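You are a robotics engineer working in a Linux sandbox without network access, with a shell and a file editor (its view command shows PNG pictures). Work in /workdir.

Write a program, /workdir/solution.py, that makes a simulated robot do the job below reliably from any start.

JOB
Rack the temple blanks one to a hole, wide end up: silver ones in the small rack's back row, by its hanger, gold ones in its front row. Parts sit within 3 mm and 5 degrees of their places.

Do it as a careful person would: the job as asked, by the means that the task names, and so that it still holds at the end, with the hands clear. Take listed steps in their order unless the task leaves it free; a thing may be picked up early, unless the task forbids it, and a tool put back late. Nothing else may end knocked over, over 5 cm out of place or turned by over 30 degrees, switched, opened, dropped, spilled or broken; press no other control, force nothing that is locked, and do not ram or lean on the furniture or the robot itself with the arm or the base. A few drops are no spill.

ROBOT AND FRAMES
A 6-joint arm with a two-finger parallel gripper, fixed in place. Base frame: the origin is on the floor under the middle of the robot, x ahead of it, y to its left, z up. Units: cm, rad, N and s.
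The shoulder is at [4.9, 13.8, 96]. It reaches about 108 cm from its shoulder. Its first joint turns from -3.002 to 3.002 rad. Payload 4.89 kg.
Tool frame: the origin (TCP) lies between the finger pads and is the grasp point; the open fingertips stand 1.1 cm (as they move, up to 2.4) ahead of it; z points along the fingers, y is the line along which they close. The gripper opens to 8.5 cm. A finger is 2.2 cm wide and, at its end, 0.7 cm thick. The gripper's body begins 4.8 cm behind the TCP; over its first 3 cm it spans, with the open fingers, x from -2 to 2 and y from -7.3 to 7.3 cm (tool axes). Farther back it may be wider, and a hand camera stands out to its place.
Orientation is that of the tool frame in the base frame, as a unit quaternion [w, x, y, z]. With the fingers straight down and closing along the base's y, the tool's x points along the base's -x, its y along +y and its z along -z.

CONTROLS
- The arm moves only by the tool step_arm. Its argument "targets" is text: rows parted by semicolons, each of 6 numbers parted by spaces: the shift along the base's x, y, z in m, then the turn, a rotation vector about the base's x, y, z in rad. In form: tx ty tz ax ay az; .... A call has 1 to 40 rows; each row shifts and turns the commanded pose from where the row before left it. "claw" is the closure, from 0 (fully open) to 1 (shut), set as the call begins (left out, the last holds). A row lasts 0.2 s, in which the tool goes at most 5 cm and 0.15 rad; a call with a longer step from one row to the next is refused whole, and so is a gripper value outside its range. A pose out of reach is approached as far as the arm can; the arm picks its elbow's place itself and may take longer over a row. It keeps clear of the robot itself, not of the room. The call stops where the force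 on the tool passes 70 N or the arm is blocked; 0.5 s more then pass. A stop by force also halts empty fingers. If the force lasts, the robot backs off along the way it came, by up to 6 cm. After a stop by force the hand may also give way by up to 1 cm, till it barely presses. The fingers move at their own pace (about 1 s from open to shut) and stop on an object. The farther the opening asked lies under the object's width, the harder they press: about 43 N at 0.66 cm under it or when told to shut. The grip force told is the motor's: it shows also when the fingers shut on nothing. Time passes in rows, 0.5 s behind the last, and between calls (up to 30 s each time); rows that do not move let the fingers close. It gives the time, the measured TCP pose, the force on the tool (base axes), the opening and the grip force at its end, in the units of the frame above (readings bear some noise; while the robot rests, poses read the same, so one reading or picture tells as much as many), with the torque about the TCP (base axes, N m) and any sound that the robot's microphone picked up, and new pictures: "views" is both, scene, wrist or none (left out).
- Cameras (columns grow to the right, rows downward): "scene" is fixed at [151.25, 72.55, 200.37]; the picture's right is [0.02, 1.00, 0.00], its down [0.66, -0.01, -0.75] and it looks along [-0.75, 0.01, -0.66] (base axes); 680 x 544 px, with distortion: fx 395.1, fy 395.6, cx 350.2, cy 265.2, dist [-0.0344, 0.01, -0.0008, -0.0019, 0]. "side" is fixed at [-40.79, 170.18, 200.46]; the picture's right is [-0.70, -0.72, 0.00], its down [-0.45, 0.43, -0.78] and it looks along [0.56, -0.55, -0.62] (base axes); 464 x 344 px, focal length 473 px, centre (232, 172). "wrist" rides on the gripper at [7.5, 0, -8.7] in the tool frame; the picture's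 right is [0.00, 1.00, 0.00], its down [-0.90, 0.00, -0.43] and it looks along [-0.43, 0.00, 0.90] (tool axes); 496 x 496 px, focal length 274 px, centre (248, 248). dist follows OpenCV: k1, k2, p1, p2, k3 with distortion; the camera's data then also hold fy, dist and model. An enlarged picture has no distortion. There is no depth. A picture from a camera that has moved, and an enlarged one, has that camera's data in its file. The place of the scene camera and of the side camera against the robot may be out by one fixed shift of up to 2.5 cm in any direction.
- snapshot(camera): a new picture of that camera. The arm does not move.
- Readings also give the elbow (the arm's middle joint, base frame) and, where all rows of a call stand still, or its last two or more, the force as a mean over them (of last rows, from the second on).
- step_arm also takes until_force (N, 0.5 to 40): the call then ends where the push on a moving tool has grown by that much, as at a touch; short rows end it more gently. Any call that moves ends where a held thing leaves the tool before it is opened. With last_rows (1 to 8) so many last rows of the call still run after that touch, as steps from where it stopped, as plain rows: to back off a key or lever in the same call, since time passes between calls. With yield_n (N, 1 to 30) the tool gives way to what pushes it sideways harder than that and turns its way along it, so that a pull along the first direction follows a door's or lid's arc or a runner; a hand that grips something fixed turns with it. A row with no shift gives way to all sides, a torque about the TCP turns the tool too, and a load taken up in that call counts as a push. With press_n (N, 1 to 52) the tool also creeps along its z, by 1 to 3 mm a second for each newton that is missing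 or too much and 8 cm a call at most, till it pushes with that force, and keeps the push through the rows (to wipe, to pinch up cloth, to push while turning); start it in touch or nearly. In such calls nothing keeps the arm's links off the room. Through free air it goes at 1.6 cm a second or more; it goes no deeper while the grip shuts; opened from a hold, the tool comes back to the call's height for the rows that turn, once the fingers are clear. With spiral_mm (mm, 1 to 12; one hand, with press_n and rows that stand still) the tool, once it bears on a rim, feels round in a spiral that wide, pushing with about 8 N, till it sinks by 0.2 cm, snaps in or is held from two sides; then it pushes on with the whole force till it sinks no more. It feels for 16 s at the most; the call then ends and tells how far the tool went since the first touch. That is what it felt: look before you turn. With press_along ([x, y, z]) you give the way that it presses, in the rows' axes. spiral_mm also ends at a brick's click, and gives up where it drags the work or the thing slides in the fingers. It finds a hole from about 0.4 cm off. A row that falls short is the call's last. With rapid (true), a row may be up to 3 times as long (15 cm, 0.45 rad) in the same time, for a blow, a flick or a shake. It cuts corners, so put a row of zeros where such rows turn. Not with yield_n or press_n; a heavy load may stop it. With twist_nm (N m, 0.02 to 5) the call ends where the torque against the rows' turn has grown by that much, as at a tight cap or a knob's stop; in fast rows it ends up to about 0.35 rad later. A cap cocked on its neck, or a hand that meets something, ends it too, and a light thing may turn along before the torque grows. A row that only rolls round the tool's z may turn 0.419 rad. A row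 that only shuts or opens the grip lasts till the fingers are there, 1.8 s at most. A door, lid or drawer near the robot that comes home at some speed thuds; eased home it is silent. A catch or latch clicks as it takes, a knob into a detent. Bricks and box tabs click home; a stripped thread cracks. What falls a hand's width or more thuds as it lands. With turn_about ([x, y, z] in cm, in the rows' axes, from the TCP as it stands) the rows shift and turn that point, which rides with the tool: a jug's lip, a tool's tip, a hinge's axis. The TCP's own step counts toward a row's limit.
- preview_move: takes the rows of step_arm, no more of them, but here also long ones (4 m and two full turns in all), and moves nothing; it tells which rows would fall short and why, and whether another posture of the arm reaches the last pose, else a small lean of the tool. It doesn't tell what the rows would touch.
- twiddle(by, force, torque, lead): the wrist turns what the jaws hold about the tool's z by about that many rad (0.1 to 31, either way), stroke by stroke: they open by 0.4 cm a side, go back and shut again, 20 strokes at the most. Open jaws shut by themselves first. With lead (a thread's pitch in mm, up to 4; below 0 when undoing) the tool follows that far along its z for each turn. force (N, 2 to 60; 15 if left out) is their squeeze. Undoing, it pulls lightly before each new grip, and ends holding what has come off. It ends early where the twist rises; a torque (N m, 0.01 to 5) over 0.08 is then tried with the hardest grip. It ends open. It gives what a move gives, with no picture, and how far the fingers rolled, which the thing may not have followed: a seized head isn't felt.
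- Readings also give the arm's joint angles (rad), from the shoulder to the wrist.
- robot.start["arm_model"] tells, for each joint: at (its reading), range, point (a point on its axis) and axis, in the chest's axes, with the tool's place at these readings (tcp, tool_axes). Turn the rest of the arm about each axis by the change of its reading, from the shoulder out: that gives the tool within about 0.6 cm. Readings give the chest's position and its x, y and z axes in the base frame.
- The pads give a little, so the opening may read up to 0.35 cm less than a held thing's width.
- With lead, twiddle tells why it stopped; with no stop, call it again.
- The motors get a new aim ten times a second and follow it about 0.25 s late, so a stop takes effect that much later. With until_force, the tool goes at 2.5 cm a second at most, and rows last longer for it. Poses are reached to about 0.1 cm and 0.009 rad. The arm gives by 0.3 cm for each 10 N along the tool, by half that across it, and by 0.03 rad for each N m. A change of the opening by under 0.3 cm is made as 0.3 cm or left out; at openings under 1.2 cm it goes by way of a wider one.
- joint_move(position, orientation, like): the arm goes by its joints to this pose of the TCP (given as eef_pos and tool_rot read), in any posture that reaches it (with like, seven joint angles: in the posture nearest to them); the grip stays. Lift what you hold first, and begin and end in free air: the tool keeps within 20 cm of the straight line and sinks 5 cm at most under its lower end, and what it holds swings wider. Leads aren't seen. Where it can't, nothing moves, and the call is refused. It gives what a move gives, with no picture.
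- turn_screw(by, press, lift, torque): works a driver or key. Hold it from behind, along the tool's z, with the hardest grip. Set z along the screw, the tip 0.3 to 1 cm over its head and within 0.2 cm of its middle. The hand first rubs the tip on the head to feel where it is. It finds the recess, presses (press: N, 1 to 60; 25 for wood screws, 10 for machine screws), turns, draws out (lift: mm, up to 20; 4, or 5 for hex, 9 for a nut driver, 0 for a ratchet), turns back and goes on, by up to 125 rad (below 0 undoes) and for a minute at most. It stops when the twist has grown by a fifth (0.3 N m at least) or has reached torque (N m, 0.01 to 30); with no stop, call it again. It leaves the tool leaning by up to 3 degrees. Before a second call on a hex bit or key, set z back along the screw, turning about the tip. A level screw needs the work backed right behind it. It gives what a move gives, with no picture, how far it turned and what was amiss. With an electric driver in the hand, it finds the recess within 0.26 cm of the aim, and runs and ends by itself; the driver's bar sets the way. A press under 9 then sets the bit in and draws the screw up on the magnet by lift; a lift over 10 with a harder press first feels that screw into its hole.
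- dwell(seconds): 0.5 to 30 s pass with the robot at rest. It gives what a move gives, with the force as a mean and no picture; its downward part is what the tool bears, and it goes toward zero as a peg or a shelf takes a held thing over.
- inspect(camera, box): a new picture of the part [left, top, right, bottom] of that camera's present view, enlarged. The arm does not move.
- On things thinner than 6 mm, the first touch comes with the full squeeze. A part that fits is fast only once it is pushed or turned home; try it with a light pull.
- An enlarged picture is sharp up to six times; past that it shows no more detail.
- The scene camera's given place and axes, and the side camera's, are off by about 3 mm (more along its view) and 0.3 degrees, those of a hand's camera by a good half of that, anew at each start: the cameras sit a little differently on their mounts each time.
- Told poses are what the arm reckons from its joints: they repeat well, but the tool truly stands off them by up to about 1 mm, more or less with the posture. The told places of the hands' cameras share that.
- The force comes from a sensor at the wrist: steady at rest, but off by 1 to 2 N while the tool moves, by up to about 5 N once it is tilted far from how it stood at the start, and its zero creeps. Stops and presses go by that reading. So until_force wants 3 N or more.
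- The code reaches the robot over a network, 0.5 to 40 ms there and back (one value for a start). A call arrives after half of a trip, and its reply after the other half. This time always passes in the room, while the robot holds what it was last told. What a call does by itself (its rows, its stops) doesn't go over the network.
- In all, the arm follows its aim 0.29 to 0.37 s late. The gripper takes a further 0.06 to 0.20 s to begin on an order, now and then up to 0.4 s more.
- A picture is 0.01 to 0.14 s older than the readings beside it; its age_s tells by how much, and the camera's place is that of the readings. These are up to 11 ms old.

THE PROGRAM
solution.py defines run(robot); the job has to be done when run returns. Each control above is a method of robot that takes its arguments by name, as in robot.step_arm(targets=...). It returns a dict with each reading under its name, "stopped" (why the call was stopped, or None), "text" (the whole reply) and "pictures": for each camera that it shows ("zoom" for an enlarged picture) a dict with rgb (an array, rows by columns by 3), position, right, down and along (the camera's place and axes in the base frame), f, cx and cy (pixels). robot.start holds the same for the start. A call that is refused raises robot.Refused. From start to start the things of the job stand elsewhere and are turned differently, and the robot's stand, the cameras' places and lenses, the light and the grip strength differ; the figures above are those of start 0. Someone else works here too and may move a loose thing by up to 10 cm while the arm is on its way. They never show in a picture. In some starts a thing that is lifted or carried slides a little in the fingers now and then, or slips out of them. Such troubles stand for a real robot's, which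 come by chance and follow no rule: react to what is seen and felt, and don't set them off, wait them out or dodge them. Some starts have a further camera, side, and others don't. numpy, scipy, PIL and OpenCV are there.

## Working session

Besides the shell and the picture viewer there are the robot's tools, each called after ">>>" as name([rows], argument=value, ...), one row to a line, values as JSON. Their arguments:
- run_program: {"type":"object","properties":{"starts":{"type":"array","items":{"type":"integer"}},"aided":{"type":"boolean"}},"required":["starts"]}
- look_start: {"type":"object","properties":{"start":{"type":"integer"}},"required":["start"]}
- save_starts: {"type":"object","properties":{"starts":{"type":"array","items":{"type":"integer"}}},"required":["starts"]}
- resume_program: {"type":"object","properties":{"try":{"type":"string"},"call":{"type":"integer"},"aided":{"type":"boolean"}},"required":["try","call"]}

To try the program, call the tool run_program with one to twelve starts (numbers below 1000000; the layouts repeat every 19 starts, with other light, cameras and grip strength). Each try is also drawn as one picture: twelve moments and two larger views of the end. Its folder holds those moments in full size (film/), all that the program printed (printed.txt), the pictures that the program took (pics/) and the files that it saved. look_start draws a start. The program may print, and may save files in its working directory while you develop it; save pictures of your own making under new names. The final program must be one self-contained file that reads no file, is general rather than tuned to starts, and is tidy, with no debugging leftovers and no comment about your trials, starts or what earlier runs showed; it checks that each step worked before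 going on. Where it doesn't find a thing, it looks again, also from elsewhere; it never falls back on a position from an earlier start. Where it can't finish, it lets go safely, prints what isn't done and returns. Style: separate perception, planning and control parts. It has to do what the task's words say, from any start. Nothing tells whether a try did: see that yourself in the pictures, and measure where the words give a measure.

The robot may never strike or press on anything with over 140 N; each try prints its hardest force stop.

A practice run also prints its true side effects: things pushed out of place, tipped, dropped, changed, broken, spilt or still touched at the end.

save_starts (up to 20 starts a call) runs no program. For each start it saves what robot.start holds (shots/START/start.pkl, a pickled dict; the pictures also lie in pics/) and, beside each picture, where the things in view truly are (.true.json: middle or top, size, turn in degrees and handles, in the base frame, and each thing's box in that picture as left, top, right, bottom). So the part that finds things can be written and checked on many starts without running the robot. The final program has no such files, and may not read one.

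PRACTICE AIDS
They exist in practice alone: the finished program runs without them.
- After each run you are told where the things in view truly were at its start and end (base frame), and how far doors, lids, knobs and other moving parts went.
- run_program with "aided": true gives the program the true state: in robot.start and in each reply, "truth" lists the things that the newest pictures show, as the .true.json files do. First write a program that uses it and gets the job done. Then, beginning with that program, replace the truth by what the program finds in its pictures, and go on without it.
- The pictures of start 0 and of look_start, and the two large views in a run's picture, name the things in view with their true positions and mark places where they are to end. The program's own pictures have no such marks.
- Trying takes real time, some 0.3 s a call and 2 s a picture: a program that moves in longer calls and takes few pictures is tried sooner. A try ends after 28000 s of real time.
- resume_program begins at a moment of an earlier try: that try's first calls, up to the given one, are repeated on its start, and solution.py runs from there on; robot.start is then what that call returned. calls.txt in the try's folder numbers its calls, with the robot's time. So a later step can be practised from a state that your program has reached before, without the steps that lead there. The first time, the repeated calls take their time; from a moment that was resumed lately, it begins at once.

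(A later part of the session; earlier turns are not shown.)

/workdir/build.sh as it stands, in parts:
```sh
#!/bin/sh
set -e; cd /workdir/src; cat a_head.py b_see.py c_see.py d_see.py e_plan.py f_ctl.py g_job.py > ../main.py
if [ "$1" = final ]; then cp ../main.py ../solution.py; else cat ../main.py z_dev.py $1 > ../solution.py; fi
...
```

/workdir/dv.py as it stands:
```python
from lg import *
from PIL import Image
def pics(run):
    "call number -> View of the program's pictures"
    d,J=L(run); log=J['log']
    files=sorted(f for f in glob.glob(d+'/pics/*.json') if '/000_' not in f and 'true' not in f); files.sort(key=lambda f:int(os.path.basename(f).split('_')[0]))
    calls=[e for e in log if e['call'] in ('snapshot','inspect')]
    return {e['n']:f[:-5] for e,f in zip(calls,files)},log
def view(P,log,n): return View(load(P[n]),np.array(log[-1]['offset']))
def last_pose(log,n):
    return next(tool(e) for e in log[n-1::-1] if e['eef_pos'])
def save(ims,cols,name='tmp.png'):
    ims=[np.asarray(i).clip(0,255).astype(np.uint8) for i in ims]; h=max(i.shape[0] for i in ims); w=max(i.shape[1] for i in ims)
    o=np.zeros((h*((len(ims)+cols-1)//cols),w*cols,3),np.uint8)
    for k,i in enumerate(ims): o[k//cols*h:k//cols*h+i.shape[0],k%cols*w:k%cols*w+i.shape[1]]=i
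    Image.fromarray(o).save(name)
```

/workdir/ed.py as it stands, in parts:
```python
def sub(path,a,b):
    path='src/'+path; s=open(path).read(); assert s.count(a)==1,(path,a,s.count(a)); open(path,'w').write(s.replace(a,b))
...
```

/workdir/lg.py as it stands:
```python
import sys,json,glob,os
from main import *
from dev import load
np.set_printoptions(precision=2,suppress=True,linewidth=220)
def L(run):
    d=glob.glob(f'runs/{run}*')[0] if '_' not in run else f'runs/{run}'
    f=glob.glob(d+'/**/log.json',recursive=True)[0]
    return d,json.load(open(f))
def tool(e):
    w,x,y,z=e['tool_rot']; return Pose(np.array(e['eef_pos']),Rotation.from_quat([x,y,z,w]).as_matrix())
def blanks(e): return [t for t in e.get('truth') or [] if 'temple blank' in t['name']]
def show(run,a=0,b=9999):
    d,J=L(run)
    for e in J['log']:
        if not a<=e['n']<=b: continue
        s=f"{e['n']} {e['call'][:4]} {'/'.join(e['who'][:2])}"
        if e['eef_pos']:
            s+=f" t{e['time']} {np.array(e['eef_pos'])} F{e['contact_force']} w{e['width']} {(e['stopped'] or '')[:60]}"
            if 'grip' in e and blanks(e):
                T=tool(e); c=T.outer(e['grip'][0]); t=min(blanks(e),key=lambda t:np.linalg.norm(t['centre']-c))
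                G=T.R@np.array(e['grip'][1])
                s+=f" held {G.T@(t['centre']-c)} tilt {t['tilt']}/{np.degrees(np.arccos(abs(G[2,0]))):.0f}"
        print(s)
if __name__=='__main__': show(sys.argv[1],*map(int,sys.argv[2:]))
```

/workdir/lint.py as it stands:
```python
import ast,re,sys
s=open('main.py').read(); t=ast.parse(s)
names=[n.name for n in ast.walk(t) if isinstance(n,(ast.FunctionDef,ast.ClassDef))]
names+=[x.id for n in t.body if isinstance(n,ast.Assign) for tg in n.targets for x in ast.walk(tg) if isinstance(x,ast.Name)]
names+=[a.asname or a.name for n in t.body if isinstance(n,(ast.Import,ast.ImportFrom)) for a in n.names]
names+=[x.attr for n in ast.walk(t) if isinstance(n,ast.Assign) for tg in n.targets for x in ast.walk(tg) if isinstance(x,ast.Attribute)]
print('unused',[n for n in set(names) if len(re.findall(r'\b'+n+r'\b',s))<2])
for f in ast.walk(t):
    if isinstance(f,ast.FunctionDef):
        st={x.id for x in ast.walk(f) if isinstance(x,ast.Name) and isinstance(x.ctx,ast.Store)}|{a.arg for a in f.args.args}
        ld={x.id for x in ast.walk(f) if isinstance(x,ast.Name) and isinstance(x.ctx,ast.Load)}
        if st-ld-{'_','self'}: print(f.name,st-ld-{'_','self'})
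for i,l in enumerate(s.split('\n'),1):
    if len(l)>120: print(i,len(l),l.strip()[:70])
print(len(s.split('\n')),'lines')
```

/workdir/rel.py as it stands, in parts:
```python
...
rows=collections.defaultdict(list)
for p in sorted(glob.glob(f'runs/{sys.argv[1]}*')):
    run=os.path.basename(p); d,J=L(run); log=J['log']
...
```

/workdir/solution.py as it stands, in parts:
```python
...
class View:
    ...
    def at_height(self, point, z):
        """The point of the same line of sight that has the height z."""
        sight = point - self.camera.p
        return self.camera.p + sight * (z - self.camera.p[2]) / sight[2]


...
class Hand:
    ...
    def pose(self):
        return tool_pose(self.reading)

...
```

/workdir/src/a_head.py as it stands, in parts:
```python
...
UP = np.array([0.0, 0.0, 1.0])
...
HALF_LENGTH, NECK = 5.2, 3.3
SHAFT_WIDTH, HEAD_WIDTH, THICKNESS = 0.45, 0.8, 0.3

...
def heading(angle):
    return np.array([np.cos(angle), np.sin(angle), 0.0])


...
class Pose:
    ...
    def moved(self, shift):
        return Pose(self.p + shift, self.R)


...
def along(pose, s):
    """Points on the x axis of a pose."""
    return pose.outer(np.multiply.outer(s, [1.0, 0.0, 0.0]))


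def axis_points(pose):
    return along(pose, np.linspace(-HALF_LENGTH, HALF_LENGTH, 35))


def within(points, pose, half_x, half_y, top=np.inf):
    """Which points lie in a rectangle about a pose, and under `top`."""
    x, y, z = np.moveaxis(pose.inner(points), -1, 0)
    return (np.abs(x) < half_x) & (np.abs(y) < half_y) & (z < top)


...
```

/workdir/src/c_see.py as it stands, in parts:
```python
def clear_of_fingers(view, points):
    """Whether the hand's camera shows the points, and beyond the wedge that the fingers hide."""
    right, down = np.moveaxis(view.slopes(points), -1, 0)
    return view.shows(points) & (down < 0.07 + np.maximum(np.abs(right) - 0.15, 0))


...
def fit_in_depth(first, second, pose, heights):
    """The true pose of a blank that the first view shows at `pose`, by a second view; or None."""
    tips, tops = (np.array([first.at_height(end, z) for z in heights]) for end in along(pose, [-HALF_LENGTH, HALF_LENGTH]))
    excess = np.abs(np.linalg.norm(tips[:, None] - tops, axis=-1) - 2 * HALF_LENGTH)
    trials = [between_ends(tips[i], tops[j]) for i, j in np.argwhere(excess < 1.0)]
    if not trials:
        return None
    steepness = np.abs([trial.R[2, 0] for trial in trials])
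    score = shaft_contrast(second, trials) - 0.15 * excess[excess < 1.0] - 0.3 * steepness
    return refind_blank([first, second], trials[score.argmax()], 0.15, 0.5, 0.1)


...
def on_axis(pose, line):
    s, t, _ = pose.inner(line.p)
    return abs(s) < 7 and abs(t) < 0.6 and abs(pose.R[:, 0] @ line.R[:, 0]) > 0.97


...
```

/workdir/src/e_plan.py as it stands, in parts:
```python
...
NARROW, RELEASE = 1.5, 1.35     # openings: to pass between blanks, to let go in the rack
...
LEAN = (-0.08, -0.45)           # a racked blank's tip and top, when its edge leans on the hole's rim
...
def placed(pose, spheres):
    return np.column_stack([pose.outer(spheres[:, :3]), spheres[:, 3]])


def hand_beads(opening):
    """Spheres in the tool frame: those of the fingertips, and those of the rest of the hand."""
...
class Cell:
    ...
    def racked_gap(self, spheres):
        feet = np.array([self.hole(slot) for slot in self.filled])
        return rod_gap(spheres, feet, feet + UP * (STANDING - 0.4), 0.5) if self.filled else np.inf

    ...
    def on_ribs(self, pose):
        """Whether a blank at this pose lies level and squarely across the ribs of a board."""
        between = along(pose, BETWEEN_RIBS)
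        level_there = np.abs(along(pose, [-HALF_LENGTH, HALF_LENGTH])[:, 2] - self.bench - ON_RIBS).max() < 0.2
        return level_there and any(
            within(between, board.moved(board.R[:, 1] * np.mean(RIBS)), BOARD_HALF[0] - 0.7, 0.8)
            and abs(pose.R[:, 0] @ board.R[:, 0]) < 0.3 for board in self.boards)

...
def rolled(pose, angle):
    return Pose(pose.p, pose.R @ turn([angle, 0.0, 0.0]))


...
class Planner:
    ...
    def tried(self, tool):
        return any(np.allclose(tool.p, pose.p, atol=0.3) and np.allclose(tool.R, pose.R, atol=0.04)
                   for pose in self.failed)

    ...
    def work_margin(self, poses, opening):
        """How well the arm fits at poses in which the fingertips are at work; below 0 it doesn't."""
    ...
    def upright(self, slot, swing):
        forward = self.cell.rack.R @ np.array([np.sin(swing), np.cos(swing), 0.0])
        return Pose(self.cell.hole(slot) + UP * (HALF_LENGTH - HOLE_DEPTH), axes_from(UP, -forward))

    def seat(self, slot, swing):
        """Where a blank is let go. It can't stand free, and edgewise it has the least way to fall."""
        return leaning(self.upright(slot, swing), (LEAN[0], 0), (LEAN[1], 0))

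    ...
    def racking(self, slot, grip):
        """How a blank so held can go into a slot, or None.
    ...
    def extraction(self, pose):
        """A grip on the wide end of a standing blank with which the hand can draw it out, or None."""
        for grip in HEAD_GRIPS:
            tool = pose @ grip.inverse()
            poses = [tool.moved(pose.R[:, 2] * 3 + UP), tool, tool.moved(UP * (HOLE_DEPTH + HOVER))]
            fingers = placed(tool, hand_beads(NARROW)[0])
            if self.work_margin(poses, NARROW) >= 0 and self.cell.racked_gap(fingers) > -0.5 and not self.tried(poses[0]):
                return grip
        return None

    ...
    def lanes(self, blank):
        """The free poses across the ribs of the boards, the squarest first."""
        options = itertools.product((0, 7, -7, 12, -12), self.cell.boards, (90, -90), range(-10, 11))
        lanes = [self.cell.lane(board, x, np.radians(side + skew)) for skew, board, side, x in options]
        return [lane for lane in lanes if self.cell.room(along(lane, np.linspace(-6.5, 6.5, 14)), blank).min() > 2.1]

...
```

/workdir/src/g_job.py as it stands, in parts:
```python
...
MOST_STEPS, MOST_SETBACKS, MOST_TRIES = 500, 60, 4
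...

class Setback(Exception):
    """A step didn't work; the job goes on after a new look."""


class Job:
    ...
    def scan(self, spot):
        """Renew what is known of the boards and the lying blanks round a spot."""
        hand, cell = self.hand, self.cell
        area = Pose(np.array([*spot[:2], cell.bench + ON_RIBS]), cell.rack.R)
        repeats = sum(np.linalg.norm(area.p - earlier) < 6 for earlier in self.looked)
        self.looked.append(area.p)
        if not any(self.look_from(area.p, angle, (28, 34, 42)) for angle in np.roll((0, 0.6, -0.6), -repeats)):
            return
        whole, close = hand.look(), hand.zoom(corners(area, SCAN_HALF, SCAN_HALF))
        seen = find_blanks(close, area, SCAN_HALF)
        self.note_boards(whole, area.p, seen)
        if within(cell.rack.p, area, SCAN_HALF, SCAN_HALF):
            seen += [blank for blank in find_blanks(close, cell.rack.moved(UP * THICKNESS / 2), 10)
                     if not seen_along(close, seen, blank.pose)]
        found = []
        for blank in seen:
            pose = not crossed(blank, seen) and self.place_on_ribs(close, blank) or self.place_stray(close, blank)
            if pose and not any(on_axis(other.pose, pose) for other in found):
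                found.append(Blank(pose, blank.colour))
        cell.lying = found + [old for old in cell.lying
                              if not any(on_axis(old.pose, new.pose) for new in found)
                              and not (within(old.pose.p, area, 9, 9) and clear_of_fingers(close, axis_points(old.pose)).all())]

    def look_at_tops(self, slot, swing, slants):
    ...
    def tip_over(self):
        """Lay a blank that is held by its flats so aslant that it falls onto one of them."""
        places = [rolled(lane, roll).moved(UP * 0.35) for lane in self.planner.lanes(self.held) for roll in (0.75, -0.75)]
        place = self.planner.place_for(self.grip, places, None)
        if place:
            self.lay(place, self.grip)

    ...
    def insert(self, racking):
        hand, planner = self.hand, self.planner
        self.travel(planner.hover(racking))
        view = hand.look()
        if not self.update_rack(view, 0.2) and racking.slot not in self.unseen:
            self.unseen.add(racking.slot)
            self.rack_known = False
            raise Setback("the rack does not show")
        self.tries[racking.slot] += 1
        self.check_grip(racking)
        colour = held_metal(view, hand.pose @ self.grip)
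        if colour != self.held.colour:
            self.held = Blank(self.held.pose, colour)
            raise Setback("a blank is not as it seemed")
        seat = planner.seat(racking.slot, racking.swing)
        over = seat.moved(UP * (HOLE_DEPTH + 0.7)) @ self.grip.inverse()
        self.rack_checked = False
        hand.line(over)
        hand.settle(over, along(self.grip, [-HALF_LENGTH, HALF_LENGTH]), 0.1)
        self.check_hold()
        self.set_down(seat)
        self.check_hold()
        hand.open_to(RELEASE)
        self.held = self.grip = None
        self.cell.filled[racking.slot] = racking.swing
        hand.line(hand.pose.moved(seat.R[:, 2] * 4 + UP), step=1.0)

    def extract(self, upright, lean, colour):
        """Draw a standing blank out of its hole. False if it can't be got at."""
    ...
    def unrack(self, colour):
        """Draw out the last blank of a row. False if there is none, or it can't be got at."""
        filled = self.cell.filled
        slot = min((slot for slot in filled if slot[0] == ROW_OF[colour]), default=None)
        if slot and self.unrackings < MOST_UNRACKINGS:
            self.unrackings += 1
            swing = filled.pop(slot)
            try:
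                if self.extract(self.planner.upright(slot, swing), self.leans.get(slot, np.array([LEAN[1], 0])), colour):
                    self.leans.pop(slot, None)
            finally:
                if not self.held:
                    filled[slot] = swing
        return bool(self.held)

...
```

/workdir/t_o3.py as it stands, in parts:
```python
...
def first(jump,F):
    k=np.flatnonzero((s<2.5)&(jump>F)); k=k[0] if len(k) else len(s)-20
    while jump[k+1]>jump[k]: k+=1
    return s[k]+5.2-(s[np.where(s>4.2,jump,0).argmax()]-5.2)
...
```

```bash
cd /workdir; python - <<'EOF'
from ed import *
sub('c_see.py','''    tips, tops = (np.array([first.at_height(end, z) for z in heights]) for end in along(pose, [-HALF_LENGTH, HALF_LENGTH]))
''','''    tips, tops = (np.array([first.at_height(end, z) for z in heights]) for end in along(pose, ENDS))
''')
sub('a_head.py','''SHAFT_WIDTH, HEAD_WIDTH, THICKNESS =''','''ENDS = np.array([-HALF_LENGTH, HALF_LENGTH])
SHAFT_WIDTH, HEAD_WIDTH, THICKNESS =''')
import re,glob
for f in ('c_see.py','d_see.py','e_plan.py','g_job.py'):
    s=open('src/'+f).read(); open('src/'+f,'w').write(s.replace(', [-HALF_LENGTH, HALF_LENGTH])',', ENDS)'))
sub('e_plan.py','''            fingers = placed(tool, hand_beads(NARROW)[0])
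            if self.work_margin(poses, NARROW) >= 0 and self.cell.racked_gap(fingers) > -0.5 and not self.tried(poses[0]):
''','''            between = self.cell.racked_gap(placed(tool, hand_beads(NARROW)[0])) > -0.5
            if between and self.work_margin(poses, NARROW) >= 0 and not self.tried(poses[0]):
''')
sub('g_job.py','''        cell.lying = found + [old for old in cell.lying
                              if not any(on_axis(old.pose, new.pose) for new in found)
                              and not (within(old.pose.p, area, 9, 9) and clear_of_fingers(close, axis_points(old.pose)).all())]
''','''
        def renewed(pose):
            in_view = within(pose.p, area, 9, 9) and clear_of_fingers(close, axis_points(pose)).all()
            return in_view or any(on_axis(pose, new.pose) for new in found)

        cell.lying = found + [old for old in cell.lying if not renewed(old.pose)]
''')
sub('g_job.py','''        places = [rolled(lane, roll).moved(UP * 0.35) for lane in self.planner.lanes(self.held) for roll in (0.75, -0.75)]
''','''        lanes = self.planner.lanes(self.held)
        places = [rolled(lane, roll).moved(UP * 0.35) for lane in lanes for roll in (0.75, -0.75)]
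''')
sub('g_job.py','''            swing = filled.pop(slot)
            try:
                if self.extract(self.planner.upright(slot, swing), self.leans.get(slot, np.array([LEAN[1], 0])), colour):
''','''            swing, lean = filled.pop(slot), self.leans.get(slot, np.array([LEAN[1], 0]))
            try:
                if self.extract(self.planner.upright(slot, swing), lean, colour):
''')
sub('g_job.py','''        seat = planner.seat(racking.slot, racking.swing)
        over =''','''        seat = planner.seat(racking.slot, racking.swing).moved(varied_aim(self.tries[racking.slot]))
        over =''')
sub('g_job.py','''class Setback(Exception):''','''def varied_aim(tries):
    """A small shift, another one each time, for a hole at which the same aim keeps failing."""
    return 0.18 * heading(2.4 * tries) * (tries > MOST_TRIES)


class Setback(Exception):''')
EOF
./build.sh final; python lint.py; grep -n "#" solution.py | grep -v "====" | cut -c1-150
```

```text
unused ['__matmul__']
1829 lines
16:# Geometry: the sizes of the things, and poses
20:BENCH_GUESS = 76.0              # only to aim the first look; the height is then measured
22:# The hand, in the tool frame.
29:# A blank, along its axis from its middle towards the wide end.
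34:# A board: x along its two ribs, y towards the side on which the wide ends lie, origin on the bench.
39:BETWEEN_RIBS = -0.7             # the point of a blank on a board that lies midway between the ribs
41:# The rack: x along the rows, y towards the hanger, origin amid the holes of the top plate.
46:STANDING = 2 * HALF_LENGTH - HOLE_DEPTH     # the height of a racked blank's top over the plate
152:# Perception
336:ENDS_SEEN_AHEAD = (0.1, 0.02)   # how far up a held blank's axis its rounded ends appear to be
663:# Planning
666:JOINTS = [0, 1, 3, 4, 5, 6]     # the arm's six joints among the seven readings
667:NARROW, RELEASE = 1.5, 1.35     # openings: to pass between blanks, to let go in the rack
668:ABOVE = 4.0                     # from where a lying blank is looked at and approached
669:HOVER = 1.8                     # of a carried blank's tip over the rack's plate
670:ROOM = 1.5                      # clearance kept on the way
671:SLACK = 0.2                     # clearance kept beside the fingertips
672:DEEP, SHALLOW = 0.8, 0.1        # how far the fingertips go under a shaft's middle
673:SLANTS = (0.3, 0.45, 0.6, 0.8, 1.0, 1.3)    # of a look from above: its reach over its height
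674:LEAN = (-0.08, -0.45)           # a racked blank's tip and top, when its edge leans on the hole's rim
675:RUN_UP = 0.65                   # of the fingertips, to a blank that they push
676:SHOVES = ((1, 1.5), (1, 2.5), (1, 4), (0, 4), (1, 6), (0, 7), (0, 10))  # along which axis of a blank, how far
677:MOST_LEAN = (0.72, 0.5)         # of a racked blank's top: in all, and flatwise
692:        self.low[2] = 0.28                      # not quite stretched
693:        self.low[4], self.high[4] = 0.3, 2.85   # away from the wrist's singular postures
773:    TIPS_SHUT - np.array([0, 0.7, 1.4]))))      # the space that they sweep in shutting from NARROW
797:        self.lying = []                         # blanks still to be racked
798:        self.filled = {}                        # (row, place) of each racked blank: its swing
930:# Fingers that stand square on a surface ride over a blank that lies on it, so each of these leans.
956:        self.failed = []                        # tool poses that couldn't be reached or were of no use
1187:# Control
1200:        self.offset = np.zeros(3)               # of the hand's camera from its told place
1201:        self.opening = robot.start["width"]     # as last ordered
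1285:# The job
1290:SCAN_HALF = 14.0                # of the square that one look at the bench takes in
1291:MOST_SLIP = 0.45                # of a held blank's tip, for it still to find its hole
1292:LIKELY_TOP, SURE_TOP = 0.8, 0.9     # of top_scores
1309:        self.held = self.grip = None            # the blank in the hand, as it was taken, and its pose there
1311:        self.leans = {}                         # of the racked blanks' tops, as last seen
1312:        self.unseen = set()                     # slots from beside which the rack didn't show
1313:        self.doubts = []                        # spots to be looked at before going on
1314:        self.looked = []                        # spots that have been looked at
1315:        self.search = None                      # spots left to be searched for a missing blank
1316:        self.tries = Counter()                  # of getting each slot filled
1337:    # ---- looking ----
1532:    # ---- handling ----
1725:    # ---- the order of work ----
```

>>> run_program(starts=[62,63,64,65,66,67,68,69,70,71,72,73])

```text
start 62: the program ran to its end; ended at 682 s after 336 calls; force stops 0; side effects: none; picture: runs/019_start62/film.png
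truly, at the start (base frame, cm): silver temple blank middle [47.4, 74.7, 78.1], turned -58.0 degrees; gold temple blank middle [48.7, 72.2, 78.1], turned -54.0 degrees; gold temple blank middle [50.8, 69.3, 78.1], turned -58.0 degrees; silver temple blank middle [52.6, 66.9, 78.1], turned -56.0 degrees; gold temple blank middle [54.1, 64.1, 78.1], turned -56.0 degrees; silver temple blank middle [56.2, 61.4, 78.1], turned -58.0 degrees; silver temple blank middle [57.8, 59.0, 78.1], turned -54.0 degrees; gold temple blank middle [77.4, 39.6, 78.1], turned -46.0 degrees; silver temple blank middle [79.5, 36.8, 78.1], turned -49.0 degrees; gold temple blank middle [81.6, 34.6, 78.1], turned -48.0 degrees; silver temple blank middle [83.8, 32.4, 78.1], turned -47.0 degrees; silver temple blank middle [85.9, 29.6, 78.1], turned -50.0 degrees; gold temple blank middle [88.0, 27.7, 78.1], turned -46.0 degrees; gold temple blank middle [90.3, 25.0, 78.1], turned -50.0 degrees; ribbed board middle [52.5, 66.8, 77.0], turned -56.0 degrees
truly, at the end (base frame, cm): silver temple blank middle [71.2, 56.8, 83.2], turned -95.0 degrees; gold temple blank middle [68.4, 51.8, 83.2], turned -100.0 degrees; gold temple blank middle [70.7, 49.5, 83.2], turned -99.0 degrees; silver temple blank middle [73.5, 54.6, 83.2], turned -95.0 degrees; gold temple blank middle [71.8, 48.4, 83.2], turned -100.0 degrees; silver temple blank middle [74.6, 53.5, 83.2], turned -95.0 degrees; silver temple blank middle [75.8, 52.3, 83.2], turned -95.0 degrees; gold temple blank middle [69.6, 50.7, 83.2], turned -100.0 degrees; silver temple blank middle [72.4, 55.7, 83.2], turned -95.0 degrees; gold temple blank middle [67.3, 52.9, 83.2], turned -100.0 degrees; silver temple blank middle [70.2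, 58.0, 83.2], turned -95.0 degrees; silver temple blank middle [68.9, 59.1, 83.2], turned -95.0 degrees; gold temple blank middle [66.1, 54.0, 83.2], turned -100.0 degrees; gold temple blank middle [65.0, 55.2, 83.2], turned -99.0 degrees; small coating rack middle [71.2, 54.3, 91.2], turned -45.0 degrees; ribbed board middle [52.5, 66.8, 77.0], turned -56.0 degrees
Setback: there is no clear way for the arm.
The silver row is full.
The gold row is full.

start 63: the program ran to its end; ended at 460 s after 253 calls; force stops 0; side effects: none; picture: runs/019_start63/film.png
truly, at the start (base frame, cm): silver temple blank middle [30.8, 69.1, 78.1], turned -64.0 degrees; gold temple blank middle [31.8, 66.5, 78.1], turned -60.0 degrees; gold temple blank middle [33.6, 63.4, 78.1], turned -63.0 degrees; silver temple blank middle [35.2, 60.9, 78.1], turned -61.0 degrees; gold temple blank middle [36.4, 57.9, 78.1], turned -61.0 degrees; silver temple blank middle [38.3, 55.0, 78.1], turned -63.0 degrees; silver temple blank middle [39.6, 52.5, 78.1], turned -60.0 degrees; gold temple blank middle [61.8, 34.8, 78.1], turned -54.0 degrees; silver temple blank middle [63.5, 31.7, 78.1], turned -57.0 degrees; gold temple blank middle [65.4, 29.3, 78.1], turned -55.0 degrees; silver temple blank middle [67.3, 26.8, 78.1], turned -55.0 degrees; silver temple blank middle [69.0, 23.8, 78.1], turned -57.0 degrees; gold temple blank middle [70.8, 21.6, 78.1], turned -53.0 degrees; gold temple blank middle [72.8, 18.6, 78.1], turned -57.0 degrees; ribbed board middle [67.2, 26.6, 77.0], turned -55.0 degrees; small coating rack middle [57.1, 47.2, 91.2], turned -45.0 degrees
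truly, at the end (base frame, cm): silver temple blank middle [57.2, 49.8, 83.2], turned -95.0 degrees; gold temple blank middle [55.4, 43.6, 83.2], turned -100.0 degrees; gold temple blank middle [56.6, 42.5, 83.2], turned -100.0 degrees; silver temple blank middle [61.6, 45.3, 83.2], turned -87.0 degrees; gold temple blank middle [52.0, 47.0, 83.2], turned -100.0 degrees; silver temple blank middle [54.8, 52.0, 83.2], turned -95.0 degrees; silver temple blank middle [55.9, 50.9, 83.2], turned -94.0 degrees; gold temple blank middle [50.9, 48.1, 83.2], turned -100.0 degrees; silver temple blank middle [60.4, 46.4, 83.2], turned -95.0 degrees; gold temple blank middle [57.7, 41.3, 83.2], turned -99.0 degrees; silver temple blank middle [59.4, 47.5, 83.2], turned -94.0 degrees; silver temple blank middle [58.3, 48.7, 83.2], turned -96.0 degrees; gold temple blank middle [54.3, 44.7, 83.2], turned -100.0 degrees; gold temple blank middle [53.1, 45.9, 83.2], turned -100.0 degrees; small coating rack middle [57.1, 47.2, 91.2], turned -45.0 degrees; ribbed board middle [35.1, 60.7, 77.0], turned -62.0 degrees
The silver row is full.
The gold row is full.

start 64: the program ran to its end; ended at 385 s after 231 calls; force stops 0; side effects: none; picture: runs/019_start64/film.png
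truly, at the start (base frame, cm): silver temple blank middle [32.3, 66.5, 78.1], turned -28.0 degrees; gold temple blank middle [34.7, 64.9, 78.1], turned -25.0 degrees; gold temple blank middle [37.9, 63.4, 78.1], turned -28.0 degrees; silver temple blank middle [40.7, 62.2, 78.1], turned -26.0 degrees; gold temple blank middle [43.4, 60.5, 78.1], turned -26.0 degrees; silver temple blank middle [46.5, 59.2, 78.1], turned -28.0 degrees; silver temple blank middle [49.1, 57.9, 78.1], turned -25.0 degrees; gold temple blank middle [64.7, 35.7, 78.1], turned -56.0 degrees; silver temple blank middle [66.3, 32.5, 78.1], turned -59.0 degrees; gold temple blank middle [68.0, 30.0, 78.1], turned -57.0 degrees; silver temple blank middle [69.9, 27.5, 78.1], turned -57.0 degrees; silver temple blank middle [71.4, 24.4, 78.1], turned -59.0 degrees; gold temple blank middle [73.2, 22.1, 78.1], turned -56.0 degrees; gold temple blank middle [75.0, 19.1, 78.1], turned -59.0 degrees; small coating rack middle [60.6, 50.7, 91.2], turned -45.0 degrees; ribbed board middle [40.6, 62.1, 77.0], turned -27.0 degrees
truly, at the end (base frame, cm): silver temple blank middle [64.0, 49.9, 83.2], turned -95.0 degrees; gold temple blank middle [61.2, 44.9, 83.2], turned -100.0 degrees; gold temple blank middle [58.9, 47.1, 83.2], turned -100.0 degrees; silver temple blank middle [62.8, 51.0, 83.2], turned -95.0 degrees; gold temple blank middle [56.7, 49.4, 83.2], turned -100.0 degrees; silver temple blank middle [59.6, 54.5, 83.2], turned -95.0 degrees; silver temple blank middle [58.5, 55.6, 83.2], turned -95.0 degrees; gold temple blank middle [60.0, 46.0, 83.2], turned -100.0 degrees; silver temple blank middle [65.2, 48.8, 83.2], turned -95.0 degrees; gold temple blank middle [57.8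, 48.3, 83.2], turned -100.0 degrees; silver temple blank middle [61.7, 52.2, 83.2], turned -95.0 degrees; silver temple blank middle [60.6, 53.3, 83.2], turned -96.0 degrees; gold temple blank middle [55.5, 50.5, 83.2], turned -100.0 degrees; gold temple blank middle [54.4, 51.7, 83.2], turned -100.0 degrees; small coating rack middle [60.6, 50.7, 91.2], turned -45.0 degrees; ribbed board middle [40.6, 62.1, 77.0], turned -27.0 degrees
The silver row is full.
The gold row is full.

start 65: the program ran to its end; ended at 677 s after 342 calls; force stops 0; side effects: none; picture: runs/019_start65/film.png
truly, at the start (base frame, cm): silver temple blank middle [47.6, 69.2, 78.1], turned -25.0 degrees; gold temple blank middle [50.0, 67.8, 78.1], turned -21.0 degrees; gold temple blank middle [53.3, 66.5, 78.1], turned -25.0 degrees; silver temple blank middle [56.2, 65.5, 78.1], turned -23.0 degrees; gold temple blank middle [58.9, 63.9, 78.1], turned -23.0 degrees; silver temple blank middle [62.2, 62.8, 78.1], turned -25.0 degrees; silver temple blank middle [64.8, 61.6, 78.1], turned -21.0 degrees; gold temple blank middle [81.3, 38.5, 78.1], turned -48.0 degrees; silver temple blank middle [83.2, 35.6, 78.1], turned -51.0 degrees; gold temple blank middle [85.3, 33.3, 78.1], turned -50.0 degrees; silver temple blank middle [87.5, 31.1, 78.1], turned -49.0 degrees; silver temple blank middle [89.4, 28.2, 78.1], turned -52.0 degrees; gold temple blank middle [91.5, 26.2, 78.1], turned -48.0 degrees; gold temple blank middle [93.7, 23.5, 78.1], turned -52.0 degrees
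truly, at the end (base frame, cm): silver temple blank middle [82.8, 52.3, 83.2], turned -95.0 degrees; gold temple blank middle [78.9, 48.4, 83.2], turned -101.0 degrees; gold temple blank middle [77.8, 49.6, 83.2], turned -100.0 degrees; silver temple blank middle [81.7, 53.5, 83.2], turned -95.0 degrees; gold temple blank middle [76.7, 50.7, 83.2], turned -101.0 degrees; silver temple blank middle [80.6, 54.6, 83.2], turned -95.0 degrees; silver temple blank middle [79.4, 55.7, 83.2], turned -95.0 degrees; gold temple blank middle [75.5, 51.8, 83.2], turned -100.0 degrees; silver temple blank middle [78.3, 56.9, 83.2], turned -95.0 degrees; gold temple blank middle [74.4, 52.9, 83.2], turned -100.0 degrees; silver temple blank middle [77.1, 58.0, 83.2], turned -95.0 degrees; silver temple blank middle [76.0, 59.1, 83.2], turned -95.0 degrees; gold temple blank middle [73.2, 54.1, 83.2], turned -100.0 degrees; gold temple blank middle [72.1, 55.2, 83.2], turned -100.0 degrees; small coating rack middle [78.3, 54.3, 91.2], turned -45.0 degrees; ribbed board middle [56.1, 65.3, 77.0], turned -23.0 degrees
The silver row is full.
The gold row is full.

start 66: the program ran to its end; ended at 462 s after 253 calls; force stops 0; side effects: none; picture: runs/019_start66/film.png
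truly, at the start (base frame, cm): silver temple blank middle [38.6, 66.1, 78.1], turned -72.0 degrees; gold temple blank middle [39.3, 63.3, 78.1], turned -68.0 degrees; gold temple blank middle [40.5, 60.0, 78.1], turned -72.0 degrees; silver temple blank middle [41.7, 57.3, 78.1], turned -70.0 degrees; gold temple blank middle [42.5, 54.1, 78.1], turned -70.0 degrees; silver temple blank middle [43.9, 51.0, 78.1], turned -72.0 degrees; silver temple blank middle [44.8, 48.3, 78.1], turned -68.0 degrees; gold temple blank middle [69.1, 33.0, 78.1], turned -31.0 degrees; silver temple blank middle [71.8, 30.8, 78.1], turned -34.0 degrees; gold temple blank middle [74.4, 29.3, 78.1], turned -33.0 degrees; silver temple blank middle [77.2, 27.7, 78.1], turned -32.0 degrees; silver temple blank middle [79.9, 25.5, 78.1], turned -35.0 degrees; gold temple blank middle [82.4, 24.2, 78.1], turned -31.0 degrees; gold temple blank middle [85.4, 22.3, 78.1], turned -35.0 degrees
truly, at the end (base frame, cm): silver temple blank middle [65.4, 48.6, 83.2], turned -95.0 degrees; gold temple blank middle [62.5, 43.6, 83.2], turned -100.0 degrees; gold temple blank middle [63.6, 42.4, 83.2], turned -100.0 degrees; silver temple blank middle [66.5, 47.5, 83.2], turned -91.0 degrees; gold temple blank middle [64.7, 41.3, 83.2], turned -100.0 degrees; silver temple blank middle [67.6, 46.4, 83.2], turned -95.0 degrees; silver temple blank middle [68.8, 45.2, 83.2], turned -94.0 degrees; gold temple blank middle [60.2, 45.8, 83.2], turned -99.0 degrees; silver temple blank middle [64.4, 49.8, 83.2], turned -95.0 degrees; gold temple blank middle [61.3, 44.7, 83.2], turned -99.0 degrees; silver temple blank middle [63.1, 50.9, 83.2], turned -95.0 degrees; silver temple blank middle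 [62.0, 52.1, 83.2], turned -95.0 degrees; gold temple blank middle [59.1, 47.0, 83.2], turned -100.0 degrees; gold temple blank middle [58.0, 48.1, 83.2], turned -100.0 degrees; small coating rack middle [64.2, 47.2, 91.2], turned -45.0 degrees; ribbed board middle [41.6, 57.2, 77.0], turned -70.0 degrees
Setback: the rack does not show.
The silver row is full.
The gold row is full.

start 67: the program ran to its end; ended at 520 s after 273 calls; force stops 0; side effects: none; picture: runs/019_start67/film.png
truly, at the start (base frame, cm): silver temple blank middle [41.1, 64.9, 78.1], turned -65.0 degrees; gold temple blank middle [42.1, 62.2, 78.1], turned -61.0 degrees; gold temple blank middle [43.8, 59.2, 78.1], turned -64.0 degrees; silver temple blank middle [45.3, 56.6, 78.1], turned -63.0 degrees; gold temple blank middle [46.5, 53.6, 78.1], turned -62.0 degrees; silver temple blank middle [48.3, 50.7, 78.1], turned -65.0 degrees; silver temple blank middle [49.5, 48.1, 78.1], turned -61.0 degrees; gold temple blank middle [78.8, 35.9, 78.1], turned -56.0 degrees; silver temple blank middle [80.4, 32.8, 78.1], turned -59.0 degrees; gold temple blank middle [82.1, 30.3, 78.1], turned -58.0 degrees; silver temple blank middle [83.9, 27.7, 78.1], turned -57.0 degrees; silver temple blank middle [85.4, 24.6, 78.1], turned -60.0 degrees; gold temple blank middle [87.2, 22.3, 78.1], turned -56.0 degrees; gold temple blank middle [89.0, 19.3, 78.1], turned -60.0 degrees
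truly, at the end (base frame, cm): silver temple blank middle [68.9, 45.2, 83.2], turned -95.0 degrees; gold temple blank middle [66.0, 40.1, 83.2], turned -100.0 degrees; gold temple blank middle [67.1, 39.0, 83.2], turned -100.0 degrees; silver temple blank middle [70.0, 44.0, 83.2], turned -95.0 degrees; gold temple blank middle [68.4, 37.9, 83.2], turned -100.0 degrees; silver temple blank middle [71.1, 42.9, 83.2], turned -87.0 degrees; silver temple blank middle [72.3, 41.8, 83.2], turned -88.0 degrees; gold temple blank middle [64.8, 41.2, 83.2], turned -101.0 degrees; silver temple blank middle [67.8, 46.3, 83.2], turned -95.0 degrees; gold temple blank middle [63.7, 42.3, 83.2], turned -100.0 degrees; silver temple blank middle [66.6, 47.4, 83.2], turned -95.0 degrees; silver temple blank middle [65.5, 48.6, 83.2], turned -95.0 degrees; gold temple blank middle [62.7, 43.5, 83.2], turned -100.0 degrees; gold temple blank middle [61.6, 44.6, 83.2], turned -100.0 degrees; small coating rack middle [67.7, 43.7, 91.2], turned -45.0 degrees; ribbed board middle [45.2, 56.4, 77.0], turned -63.0 degrees
The silver row is full.
The gold row is full.

start 68: the program ran to its end; ended at 658 s after 339 calls; force stops 0; side effects: none; picture: runs/019_start68/film.png
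truly, at the start (base frame, cm): silver temple blank middle [46.5, 78.9, 78.1], turned -54.0 degrees; gold temple blank middle [48.0, 76.4, 78.1], turned -50.0 degrees; gold temple blank middle [50.3, 73.8, 78.1], turned -53.0 degrees; silver temple blank middle [52.3, 71.5, 78.1], turned -51.0 degrees; gold temple blank middle [54.0, 68.8, 78.1], turned -51.0 degrees; silver temple blank middle [56.3, 66.3, 78.1], turned -53.0 degrees; silver temple blank middle [58.0, 64.0, 78.1], turned -50.0 degrees; gold temple blank middle [76.4, 43.1, 78.1], turned -36.0 degrees; silver temple blank middle [78.9, 40.7, 78.1], turned -39.0 degrees; gold temple blank middle [81.4, 38.9, 78.1], turned -38.0 degrees; silver temple blank middle [84.0, 37.1, 78.1], turned -37.0 degrees; silver temple blank middle [86.5, 34.7, 78.1], turned -40.0 degrees; gold temple blank middle [88.9, 33.2, 78.1], turned -36.0 degrees; gold temple blank middle [91.7, 31.0, 78.1], turned -40.0 degrees
truly, at the end (base frame, cm): silver temple blank middle [71.2, 56.8, 83.2], turned -95.0 degrees; gold temple blank middle [68.4, 51.8, 83.2], turned -100.0 degrees; gold temple blank middle [69.5, 50.7, 83.2], turned -100.0 degrees; silver temple blank middle [73.4, 54.6, 83.2], turned -95.0 degrees; gold temple blank middle [71.8, 48.4, 83.2], turned -100.0 degrees; silver temple blank middle [74.6, 53.4, 83.2], turned -94.0 degrees; silver temple blank middle [75.7, 52.3, 83.2], turned -95.0 degrees; gold temple blank middle [70.7, 49.5, 83.2], turned -100.0 degrees; silver temple blank middle [72.3, 55.7, 83.2], turned -95.0 degrees; gold temple blank middle [67.3, 52.9, 83.2], turned -100.0 degrees; silver temple blank middle [70.0, 58.0, 83.2], turned -94.0 degrees; silver temple blank middle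 [68.9, 59.1, 83.2], turned -95.0 degrees; gold temple blank middle [66.2, 54.1, 83.2], turned -100.0 degrees; gold temple blank middle [65.0, 55.2, 83.2], turned -100.0 degrees; small coating rack middle [71.2, 54.3, 91.2], turned -45.0 degrees; ribbed board middle [52.2, 71.4, 77.0], turned -52.0 degrees
The silver row is full.
The gold row is full.

start 69: the program ran to its end; ended at 427 s after 248 calls; force stops 0; side effects: none; picture: runs/019_start69/film.png
truly, at the start (base frame, cm): silver temple blank middle [36.0, 71.6, 78.1], turned -53.0 degrees; gold temple blank middle [37.6, 69.1, 78.1], turned -49.0 degrees; gold temple blank middle [39.9, 66.5, 78.1], turned -52.0 degrees; silver temple blank middle [41.9, 64.3, 78.1], turned -50.0 degrees; gold temple blank middle [43.6, 61.6, 78.1], turned -50.0 degrees; silver temple blank middle [46.0, 59.1, 78.1], turned -52.0 degrees; silver temple blank middle [47.8, 56.8, 78.1], turned -49.0 degrees; gold temple blank middle [67.1, 37.1, 78.1], turned -41.0 degrees; silver temple blank middle [69.4, 34.5, 78.1], turned -44.0 degrees; gold temple blank middle [71.7, 32.5, 78.1], turned -43.0 degrees; silver temple blank middle [74.1, 30.5, 78.1], turned -42.0 degrees; silver temple blank middle [76.4, 27.9, 78.1], turned -45.0 degrees; gold temple blank middle [78.7, 26.1, 78.1], turned -41.0 degrees; gold temple blank middle [81.3, 23.7, 78.1], turned -44.0 degrees
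truly, at the end (base frame, cm): silver temple blank middle [66.5, 54.6, 83.2], turned -91.0 degrees; gold temple blank middle [62.5, 50.6, 83.2], turned -100.0 degrees; gold temple blank middle [63.6, 49.5, 83.2], turned -100.0 degrees; silver temple blank middle [68.8, 52.3, 83.2], turned -91.0 degrees; gold temple blank middle [59.1, 54.0, 83.2], turned -100.0 degrees; silver temple blank middle [61.9, 59.1, 83.2], turned -94.0 degrees; silver temple blank middle [63.0, 58.0, 83.2], turned -95.0 degrees; gold temple blank middle [64.7, 48.4, 83.2], turned -99.0 degrees; silver temple blank middle [67.6, 53.5, 83.2], turned -95.0 degrees; gold temple blank middle [61.3, 51.8, 83.2], turned -100.0 degrees; silver temple blank middle [65.2, 55.7, 83.2], turned -95.0 degrees; silver temple blank middle [64.2, 56.9, 83.2], turned -95.0 degrees; gold temple blank middle [60.2, 52.9, 83.2], turned -100.0 degrees; gold temple blank middle [57.9, 55.2, 83.2], turned -100.0 degrees; small coating rack middle [64.2, 54.3, 91.2], turned -45.0 degrees; ribbed board middle [41.8, 64.1, 77.0], turned -51.0 degrees
The silver row is full.
The gold row is full.

start 70: the program ran to its end; ended at 522 s after 291 calls; force stops 0; side effects: none; picture: runs/019_start70/film.png
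truly, at the start (base frame, cm): silver temple blank middle [37.7, 60.2, 78.1], turned -33.0 degrees; gold temple blank middle [39.9, 58.5, 78.1], turned -29.0 degrees; gold temple blank middle [43.0, 56.7, 78.1], turned -33.0 degrees; silver temple blank middle [45.7, 55.3, 78.1], turned -31.0 degrees; gold temple blank middle [48.2, 53.4, 78.1], turned -31.0 degrees; silver temple blank middle [51.3, 51.9, 78.1], turned -33.0 degrees; silver temple blank middle [53.7, 50.4, 78.1], turned -29.0 degrees; gold temple blank middle [74.6, 32.8, 78.1], turned -53.0 degrees; silver temple blank middle [76.3, 29.8, 78.1], turned -56.0 degrees; gold temple blank middle [78.2, 27.3, 78.1], turned -54.0 degrees; silver temple blank middle [80.2, 24.9, 78.1], turned -54.0 degrees; silver temple blank middle [81.9, 21.9, 78.1], turned -56.0 degrees; gold temple blank middle [83.8, 19.7, 78.1], turned -53.0 degrees; gold temple blank middle [85.8, 16.8, 78.1], turned -56.0 degrees; ribbed board middle [45.6, 55.2, 77.0], turned -31.0 degrees; small coating rack middle [67.7, 43.7, 91.2], turned -45.0 degrees
truly, at the end (base frame, cm): silver temple blank middle [72.2, 41.7, 83.2], turned -95.0 degrees; gold temple blank middle [68.2, 37.8, 83.2], turned -100.0 degrees; gold temple blank middle [67.1, 39.0, 83.2], turned -100.0 degrees; silver temple blank middle [71.0, 42.9, 83.2], turned -95.0 degrees; gold temple blank middle [66.0, 40.1, 83.2], turned -100.0 degrees; silver temple blank middle [70.0, 44.0, 83.2], turned -95.0 degrees; silver temple blank middle [68.8, 45.1, 83.2], turned -94.0 degrees; gold temple blank middle [64.8, 41.2, 83.2], turned -100.0 degrees; silver temple blank middle [67.6, 46.3, 83.2], turned -95.0 degrees; gold temple blank middle [63.7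, 42.3, 83.2], turned -100.0 degrees; silver temple blank middle [66.5, 47.4, 83.2], turned -94.0 degrees; silver temple blank middle [65.4, 48.5, 83.2], turned -95.0 degrees; gold temple blank middle [62.6, 43.5, 83.2], turned -100.0 degrees; gold temple blank middle [61.5, 44.6, 83.2], turned -99.0 degrees; small coating rack middle [67.7, 43.7, 91.2], turned -45.0 degrees; ribbed board middle [45.6, 55.2, 77.0], turned -31.0 degrees
The silver row is full.
The gold row is full.

start 71: the program ran to its end; ended at 505 s after 284 calls; force stops 0; side effects: none; picture: runs/019_start71/film.png
truly, at the start (base frame, cm): silver temple blank middle [36.7, 63.1, 78.1], turned -33.0 degrees; gold temple blank middle [39.0, 61.3, 78.1], turned -29.0 degrees; gold temple blank middle [42.1, 59.6, 78.1], turned -33.0 degrees; silver temple blank middle [44.7, 58.2, 78.1], turned -31.0 degrees; gold temple blank middle [47.3, 56.3, 78.1], turned -31.0 degrees; silver temple blank middle [50.3, 54.8, 78.1], turned -33.0 degrees; silver temple blank middle [52.8, 53.2, 78.1], turned -29.0 degrees; gold temple blank middle [74.3, 32.0, 78.1], turned -52.0 degrees; silver temple blank middle [76.2, 29.0, 78.1], turned -55.0 degrees; gold temple blank middle [78.1, 26.6, 78.1], turned -53.0 degrees; silver temple blank middle [80.1, 24.2, 78.1], turned -53.0 degrees; silver temple blank middle [81.9, 21.2, 78.1], turned -55.0 degrees; gold temple blank middle [83.8, 19.0, 78.1], turned -51.0 degrees; gold temple blank middle [85.9, 16.2, 78.1], turned -55.0 degrees
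truly, at the end (base frame, cm): silver temple blank middle [68.7, 37.9, 83.2], turned -95.0 degrees; gold temple blank middle [64.8, 34.0, 83.2], turned -100.0 degrees; gold temple blank middle [63.6, 35.1, 83.2], turned -100.0 degrees; silver temple blank middle [67.6, 39.0, 83.2], turned -95.0 degrees; gold temple blank middle [62.5, 36.3, 83.2], turned -101.0 degrees; silver temple blank middle [66.4, 40.2, 83.2], turned -95.0 degrees; silver temple blank middle [65.3, 41.3, 83.2], turned -95.0 degrees; gold temple blank middle [61.4, 37.4, 83.2], turned -100.0 degrees; silver temple blank middle [64.2, 42.4, 83.2], turned -95.0 degrees; gold temple blank middle [60.3, 38.5, 83.2], turned -101.0 degrees; silver temple blank middle [63.1, 43.6, 83.2], turned -95.0 degrees; silver temple blank middle [61.9, 44.7, 83.2], turned -95.0 degrees; gold temple blank middle [59.1, 39.7, 83.2], turned -100.0 degrees; gold temple blank middle [58.0, 40.8, 83.2], turned -100.0 degrees; small coating rack middle [64.2, 39.9, 91.2], turned -45.0 degrees; ribbed board middle [44.7, 58.1, 77.0], turned -31.0 degrees
The silver row is full.
The gold row is full.

start 72: the program ran to its end; ended at 470 s after 270 calls; force stops 0; side effects: none; picture: runs/019_start72/film.png
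truly, at the start (base frame, cm): silver temple blank middle [32.7, 63.3, 78.1], turned -40.0 degrees; gold temple blank middle [34.8, 61.2, 78.1], turned -36.0 degrees; gold temple blank middle [37.6, 59.2, 78.1], turned -40.0 degrees; silver temple blank middle [40.1, 57.4, 78.1], turned -38.0 degrees; gold temple blank middle [42.3, 55.2, 78.1], turned -38.0 degrees; silver temple blank middle [45.2, 53.3, 78.1], turned -40.0 degrees; silver temple blank middle [47.4, 51.5, 78.1], turned -36.0 degrees; gold temple blank middle [67.0, 30.4, 78.1], turned -29.0 degrees; silver temple blank middle [69.8, 28.3, 78.1], turned -32.0 degrees; gold temple blank middle [72.5, 26.8, 78.1], turned -31.0 degrees; silver temple blank middle [75.3, 25.3, 78.1], turned -30.0 degrees; silver temple blank middle [78.0, 23.3, 78.1], turned -33.0 degrees; gold temple blank middle [80.6, 22.0, 78.1], turned -29.0 degrees; gold temple blank middle [83.6, 20.2, 78.1], turned -33.0 degrees; ribbed board middle [40.0, 57.3, 77.0], turned -38.0 degrees
truly, at the end (base frame, cm): silver temple blank middle [66.5, 47.5, 83.2], turned -95.0 degrees; gold temple blank middle [63.6, 42.5, 83.2], turned -100.0 degrees; gold temple blank middle [64.7, 41.3, 83.2], turned -100.0 degrees; silver temple blank middle [67.5, 46.4, 83.2], turned -95.0 degrees; gold temple blank middle [62.5, 43.6, 83.2], turned -99.0 degrees; silver temple blank middle [68.8, 45.3, 83.2], turned -91.0 degrees; silver temple blank middle [61.9, 52.1, 83.2], turned -95.0 degrees; gold temple blank middle [59.1, 47.0, 83.2], turned -100.0 degrees; silver temple blank middle [65.3, 48.6, 83.2], turned -95.0 degrees; gold temple blank middle [61.3, 44.7, 83.2], turned -100.0 degrees; silver temple blank middle [64.1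, 49.8, 83.2], turned -95.0 degrees; silver temple blank middle [63.0, 50.9, 83.2], turned -95.0 degrees; gold temple blank middle [60.2, 45.8, 83.2], turned -100.0 degrees; gold temple blank middle [57.9, 48.1, 83.2], turned -100.0 degrees; small coating rack middle [64.2, 47.2, 91.2], turned -45.0 degrees; ribbed board middle [40.0, 57.3, 77.0], turned -38.0 degrees
A blank stands askew in its hole.
The silver row is full.
The gold row is full.

start 73: the program ran to its end; ended at 433 s after 246 calls; force stops 0; side effects: none; picture: runs/019_start73/film.png
truly, at the start (base frame, cm): silver temple blank middle [32.3, 61.2, 78.1], turned -18.0 degrees; gold temple blank middle [34.9, 60.0, 78.1], turned -14.0 degrees; gold temple blank middle [38.3, 59.2, 78.1], turned -18.0 degrees; silver temple blank middle [41.3, 58.5, 78.1], turned -16.0 degrees; gold temple blank middle [44.3, 57.3, 78.1], turned -15.0 degrees; silver temple blank middle [47.6, 56.6, 78.1], turned -18.0 degrees; silver temple blank middle [50.4, 55.8, 78.1], turned -14.0 degrees; gold temple blank middle [69.8, 35.0, 78.1], turned -56.0 degrees; silver temple blank middle [71.3, 31.9, 78.1], turned -59.0 degrees; gold temple blank middle [73.1, 29.4, 78.1], turned -58.0 degrees; silver temple blank middle [74.9, 26.8, 78.1], turned -57.0 degrees; silver temple blank middle [76.4, 23.7, 78.1], turned -60.0 degrees; gold temple blank middle [78.2, 21.4, 78.1], turned -56.0 degrees; gold temple blank middle [80.0, 18.4, 78.1], turned -60.0 degrees
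truly, at the end (base frame, cm): silver temple blank middle [68.6, 45.3, 83.2], turned -95.0 degrees; gold temple blank middle [64.7, 41.3, 83.2], turned -100.0 degrees; gold temple blank middle [63.6, 42.5, 83.2], turned -100.0 degrees; silver temple blank middle [67.5, 46.4, 83.2], turned -95.0 degrees; gold temple blank middle [62.4, 43.6, 83.2], turned -100.0 degrees; silver temple blank middle [66.3, 47.5, 83.2], turned -95.0 degrees; silver temple blank middle [65.3, 48.7, 83.2], turned -96.0 degrees; gold temple blank middle [61.3, 44.7, 83.2], turned -100.0 degrees; silver temple blank middle [64.1, 49.8, 83.2], turned -94.0 degrees; gold temple blank middle [60.2, 45.9, 83.2], turned -100.0 degrees; silver temple blank middle [63.0, 50.9, 83.2], turned -95.0 degrees; silver temple blank middle [61.9, 52.1, 83.2], turned -94.0 degrees; gold temple blank middle [59.0, 47.0, 83.2], turned -100.0 degrees; gold temple blank middle [57.9, 48.1, 83.2], turned -99.0 degrees; small coating rack middle [64.2, 47.2, 91.2], turned -45.0 degrees; ribbed board middle [41.3, 58.4, 77.0], turned -16.0 degrees
Setback: a blank slipped out of the fingers.
Setback: a blank did not go into its hole.
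The silver row is full.
The gold row is full.
```

```bash
cd /workdir; ls runs/019_start62 runs/019_start62/film | head -50 | tr '\n' ' '; ls runs/019_start62/pics | grep -c true; cat > last.py <<'EOF'
from dv import *
ims=[]
for p in sorted(glob.glob(f'runs/{sys.argv[1]}*'),key=lambda p:int(p.split('start')[1])):
    f=max(glob.glob(p+'/pics/*_zoom.png')+glob.glob(p+'/pics/*_zoom.jpg'),key=lambda f:int(os.path.basename(f).split('_')[0]))
    im=cv2.resize(np.array(Image.open(f).convert('RGB')),(440,440),interpolation=cv2.INTER_AREA)
    cv2.putText(im,p.split('start')[1],(5,20),0,0.7,(255,0,0),2); ims.append(im)
save(ims,4)
EOF
python last.py 019
```

```text
runs/019_start62: calls.txt film film.png pics printed.txt solution.py  runs/019_start62/film: 00_0s.png 01_23s.png 02_59s.png 03_84s.png 04_114s.png 05_157s.png 06_210s.png 07_269s.png 08_338s.png 09_429s.png 10_562s.png 11_682s.png 0
```

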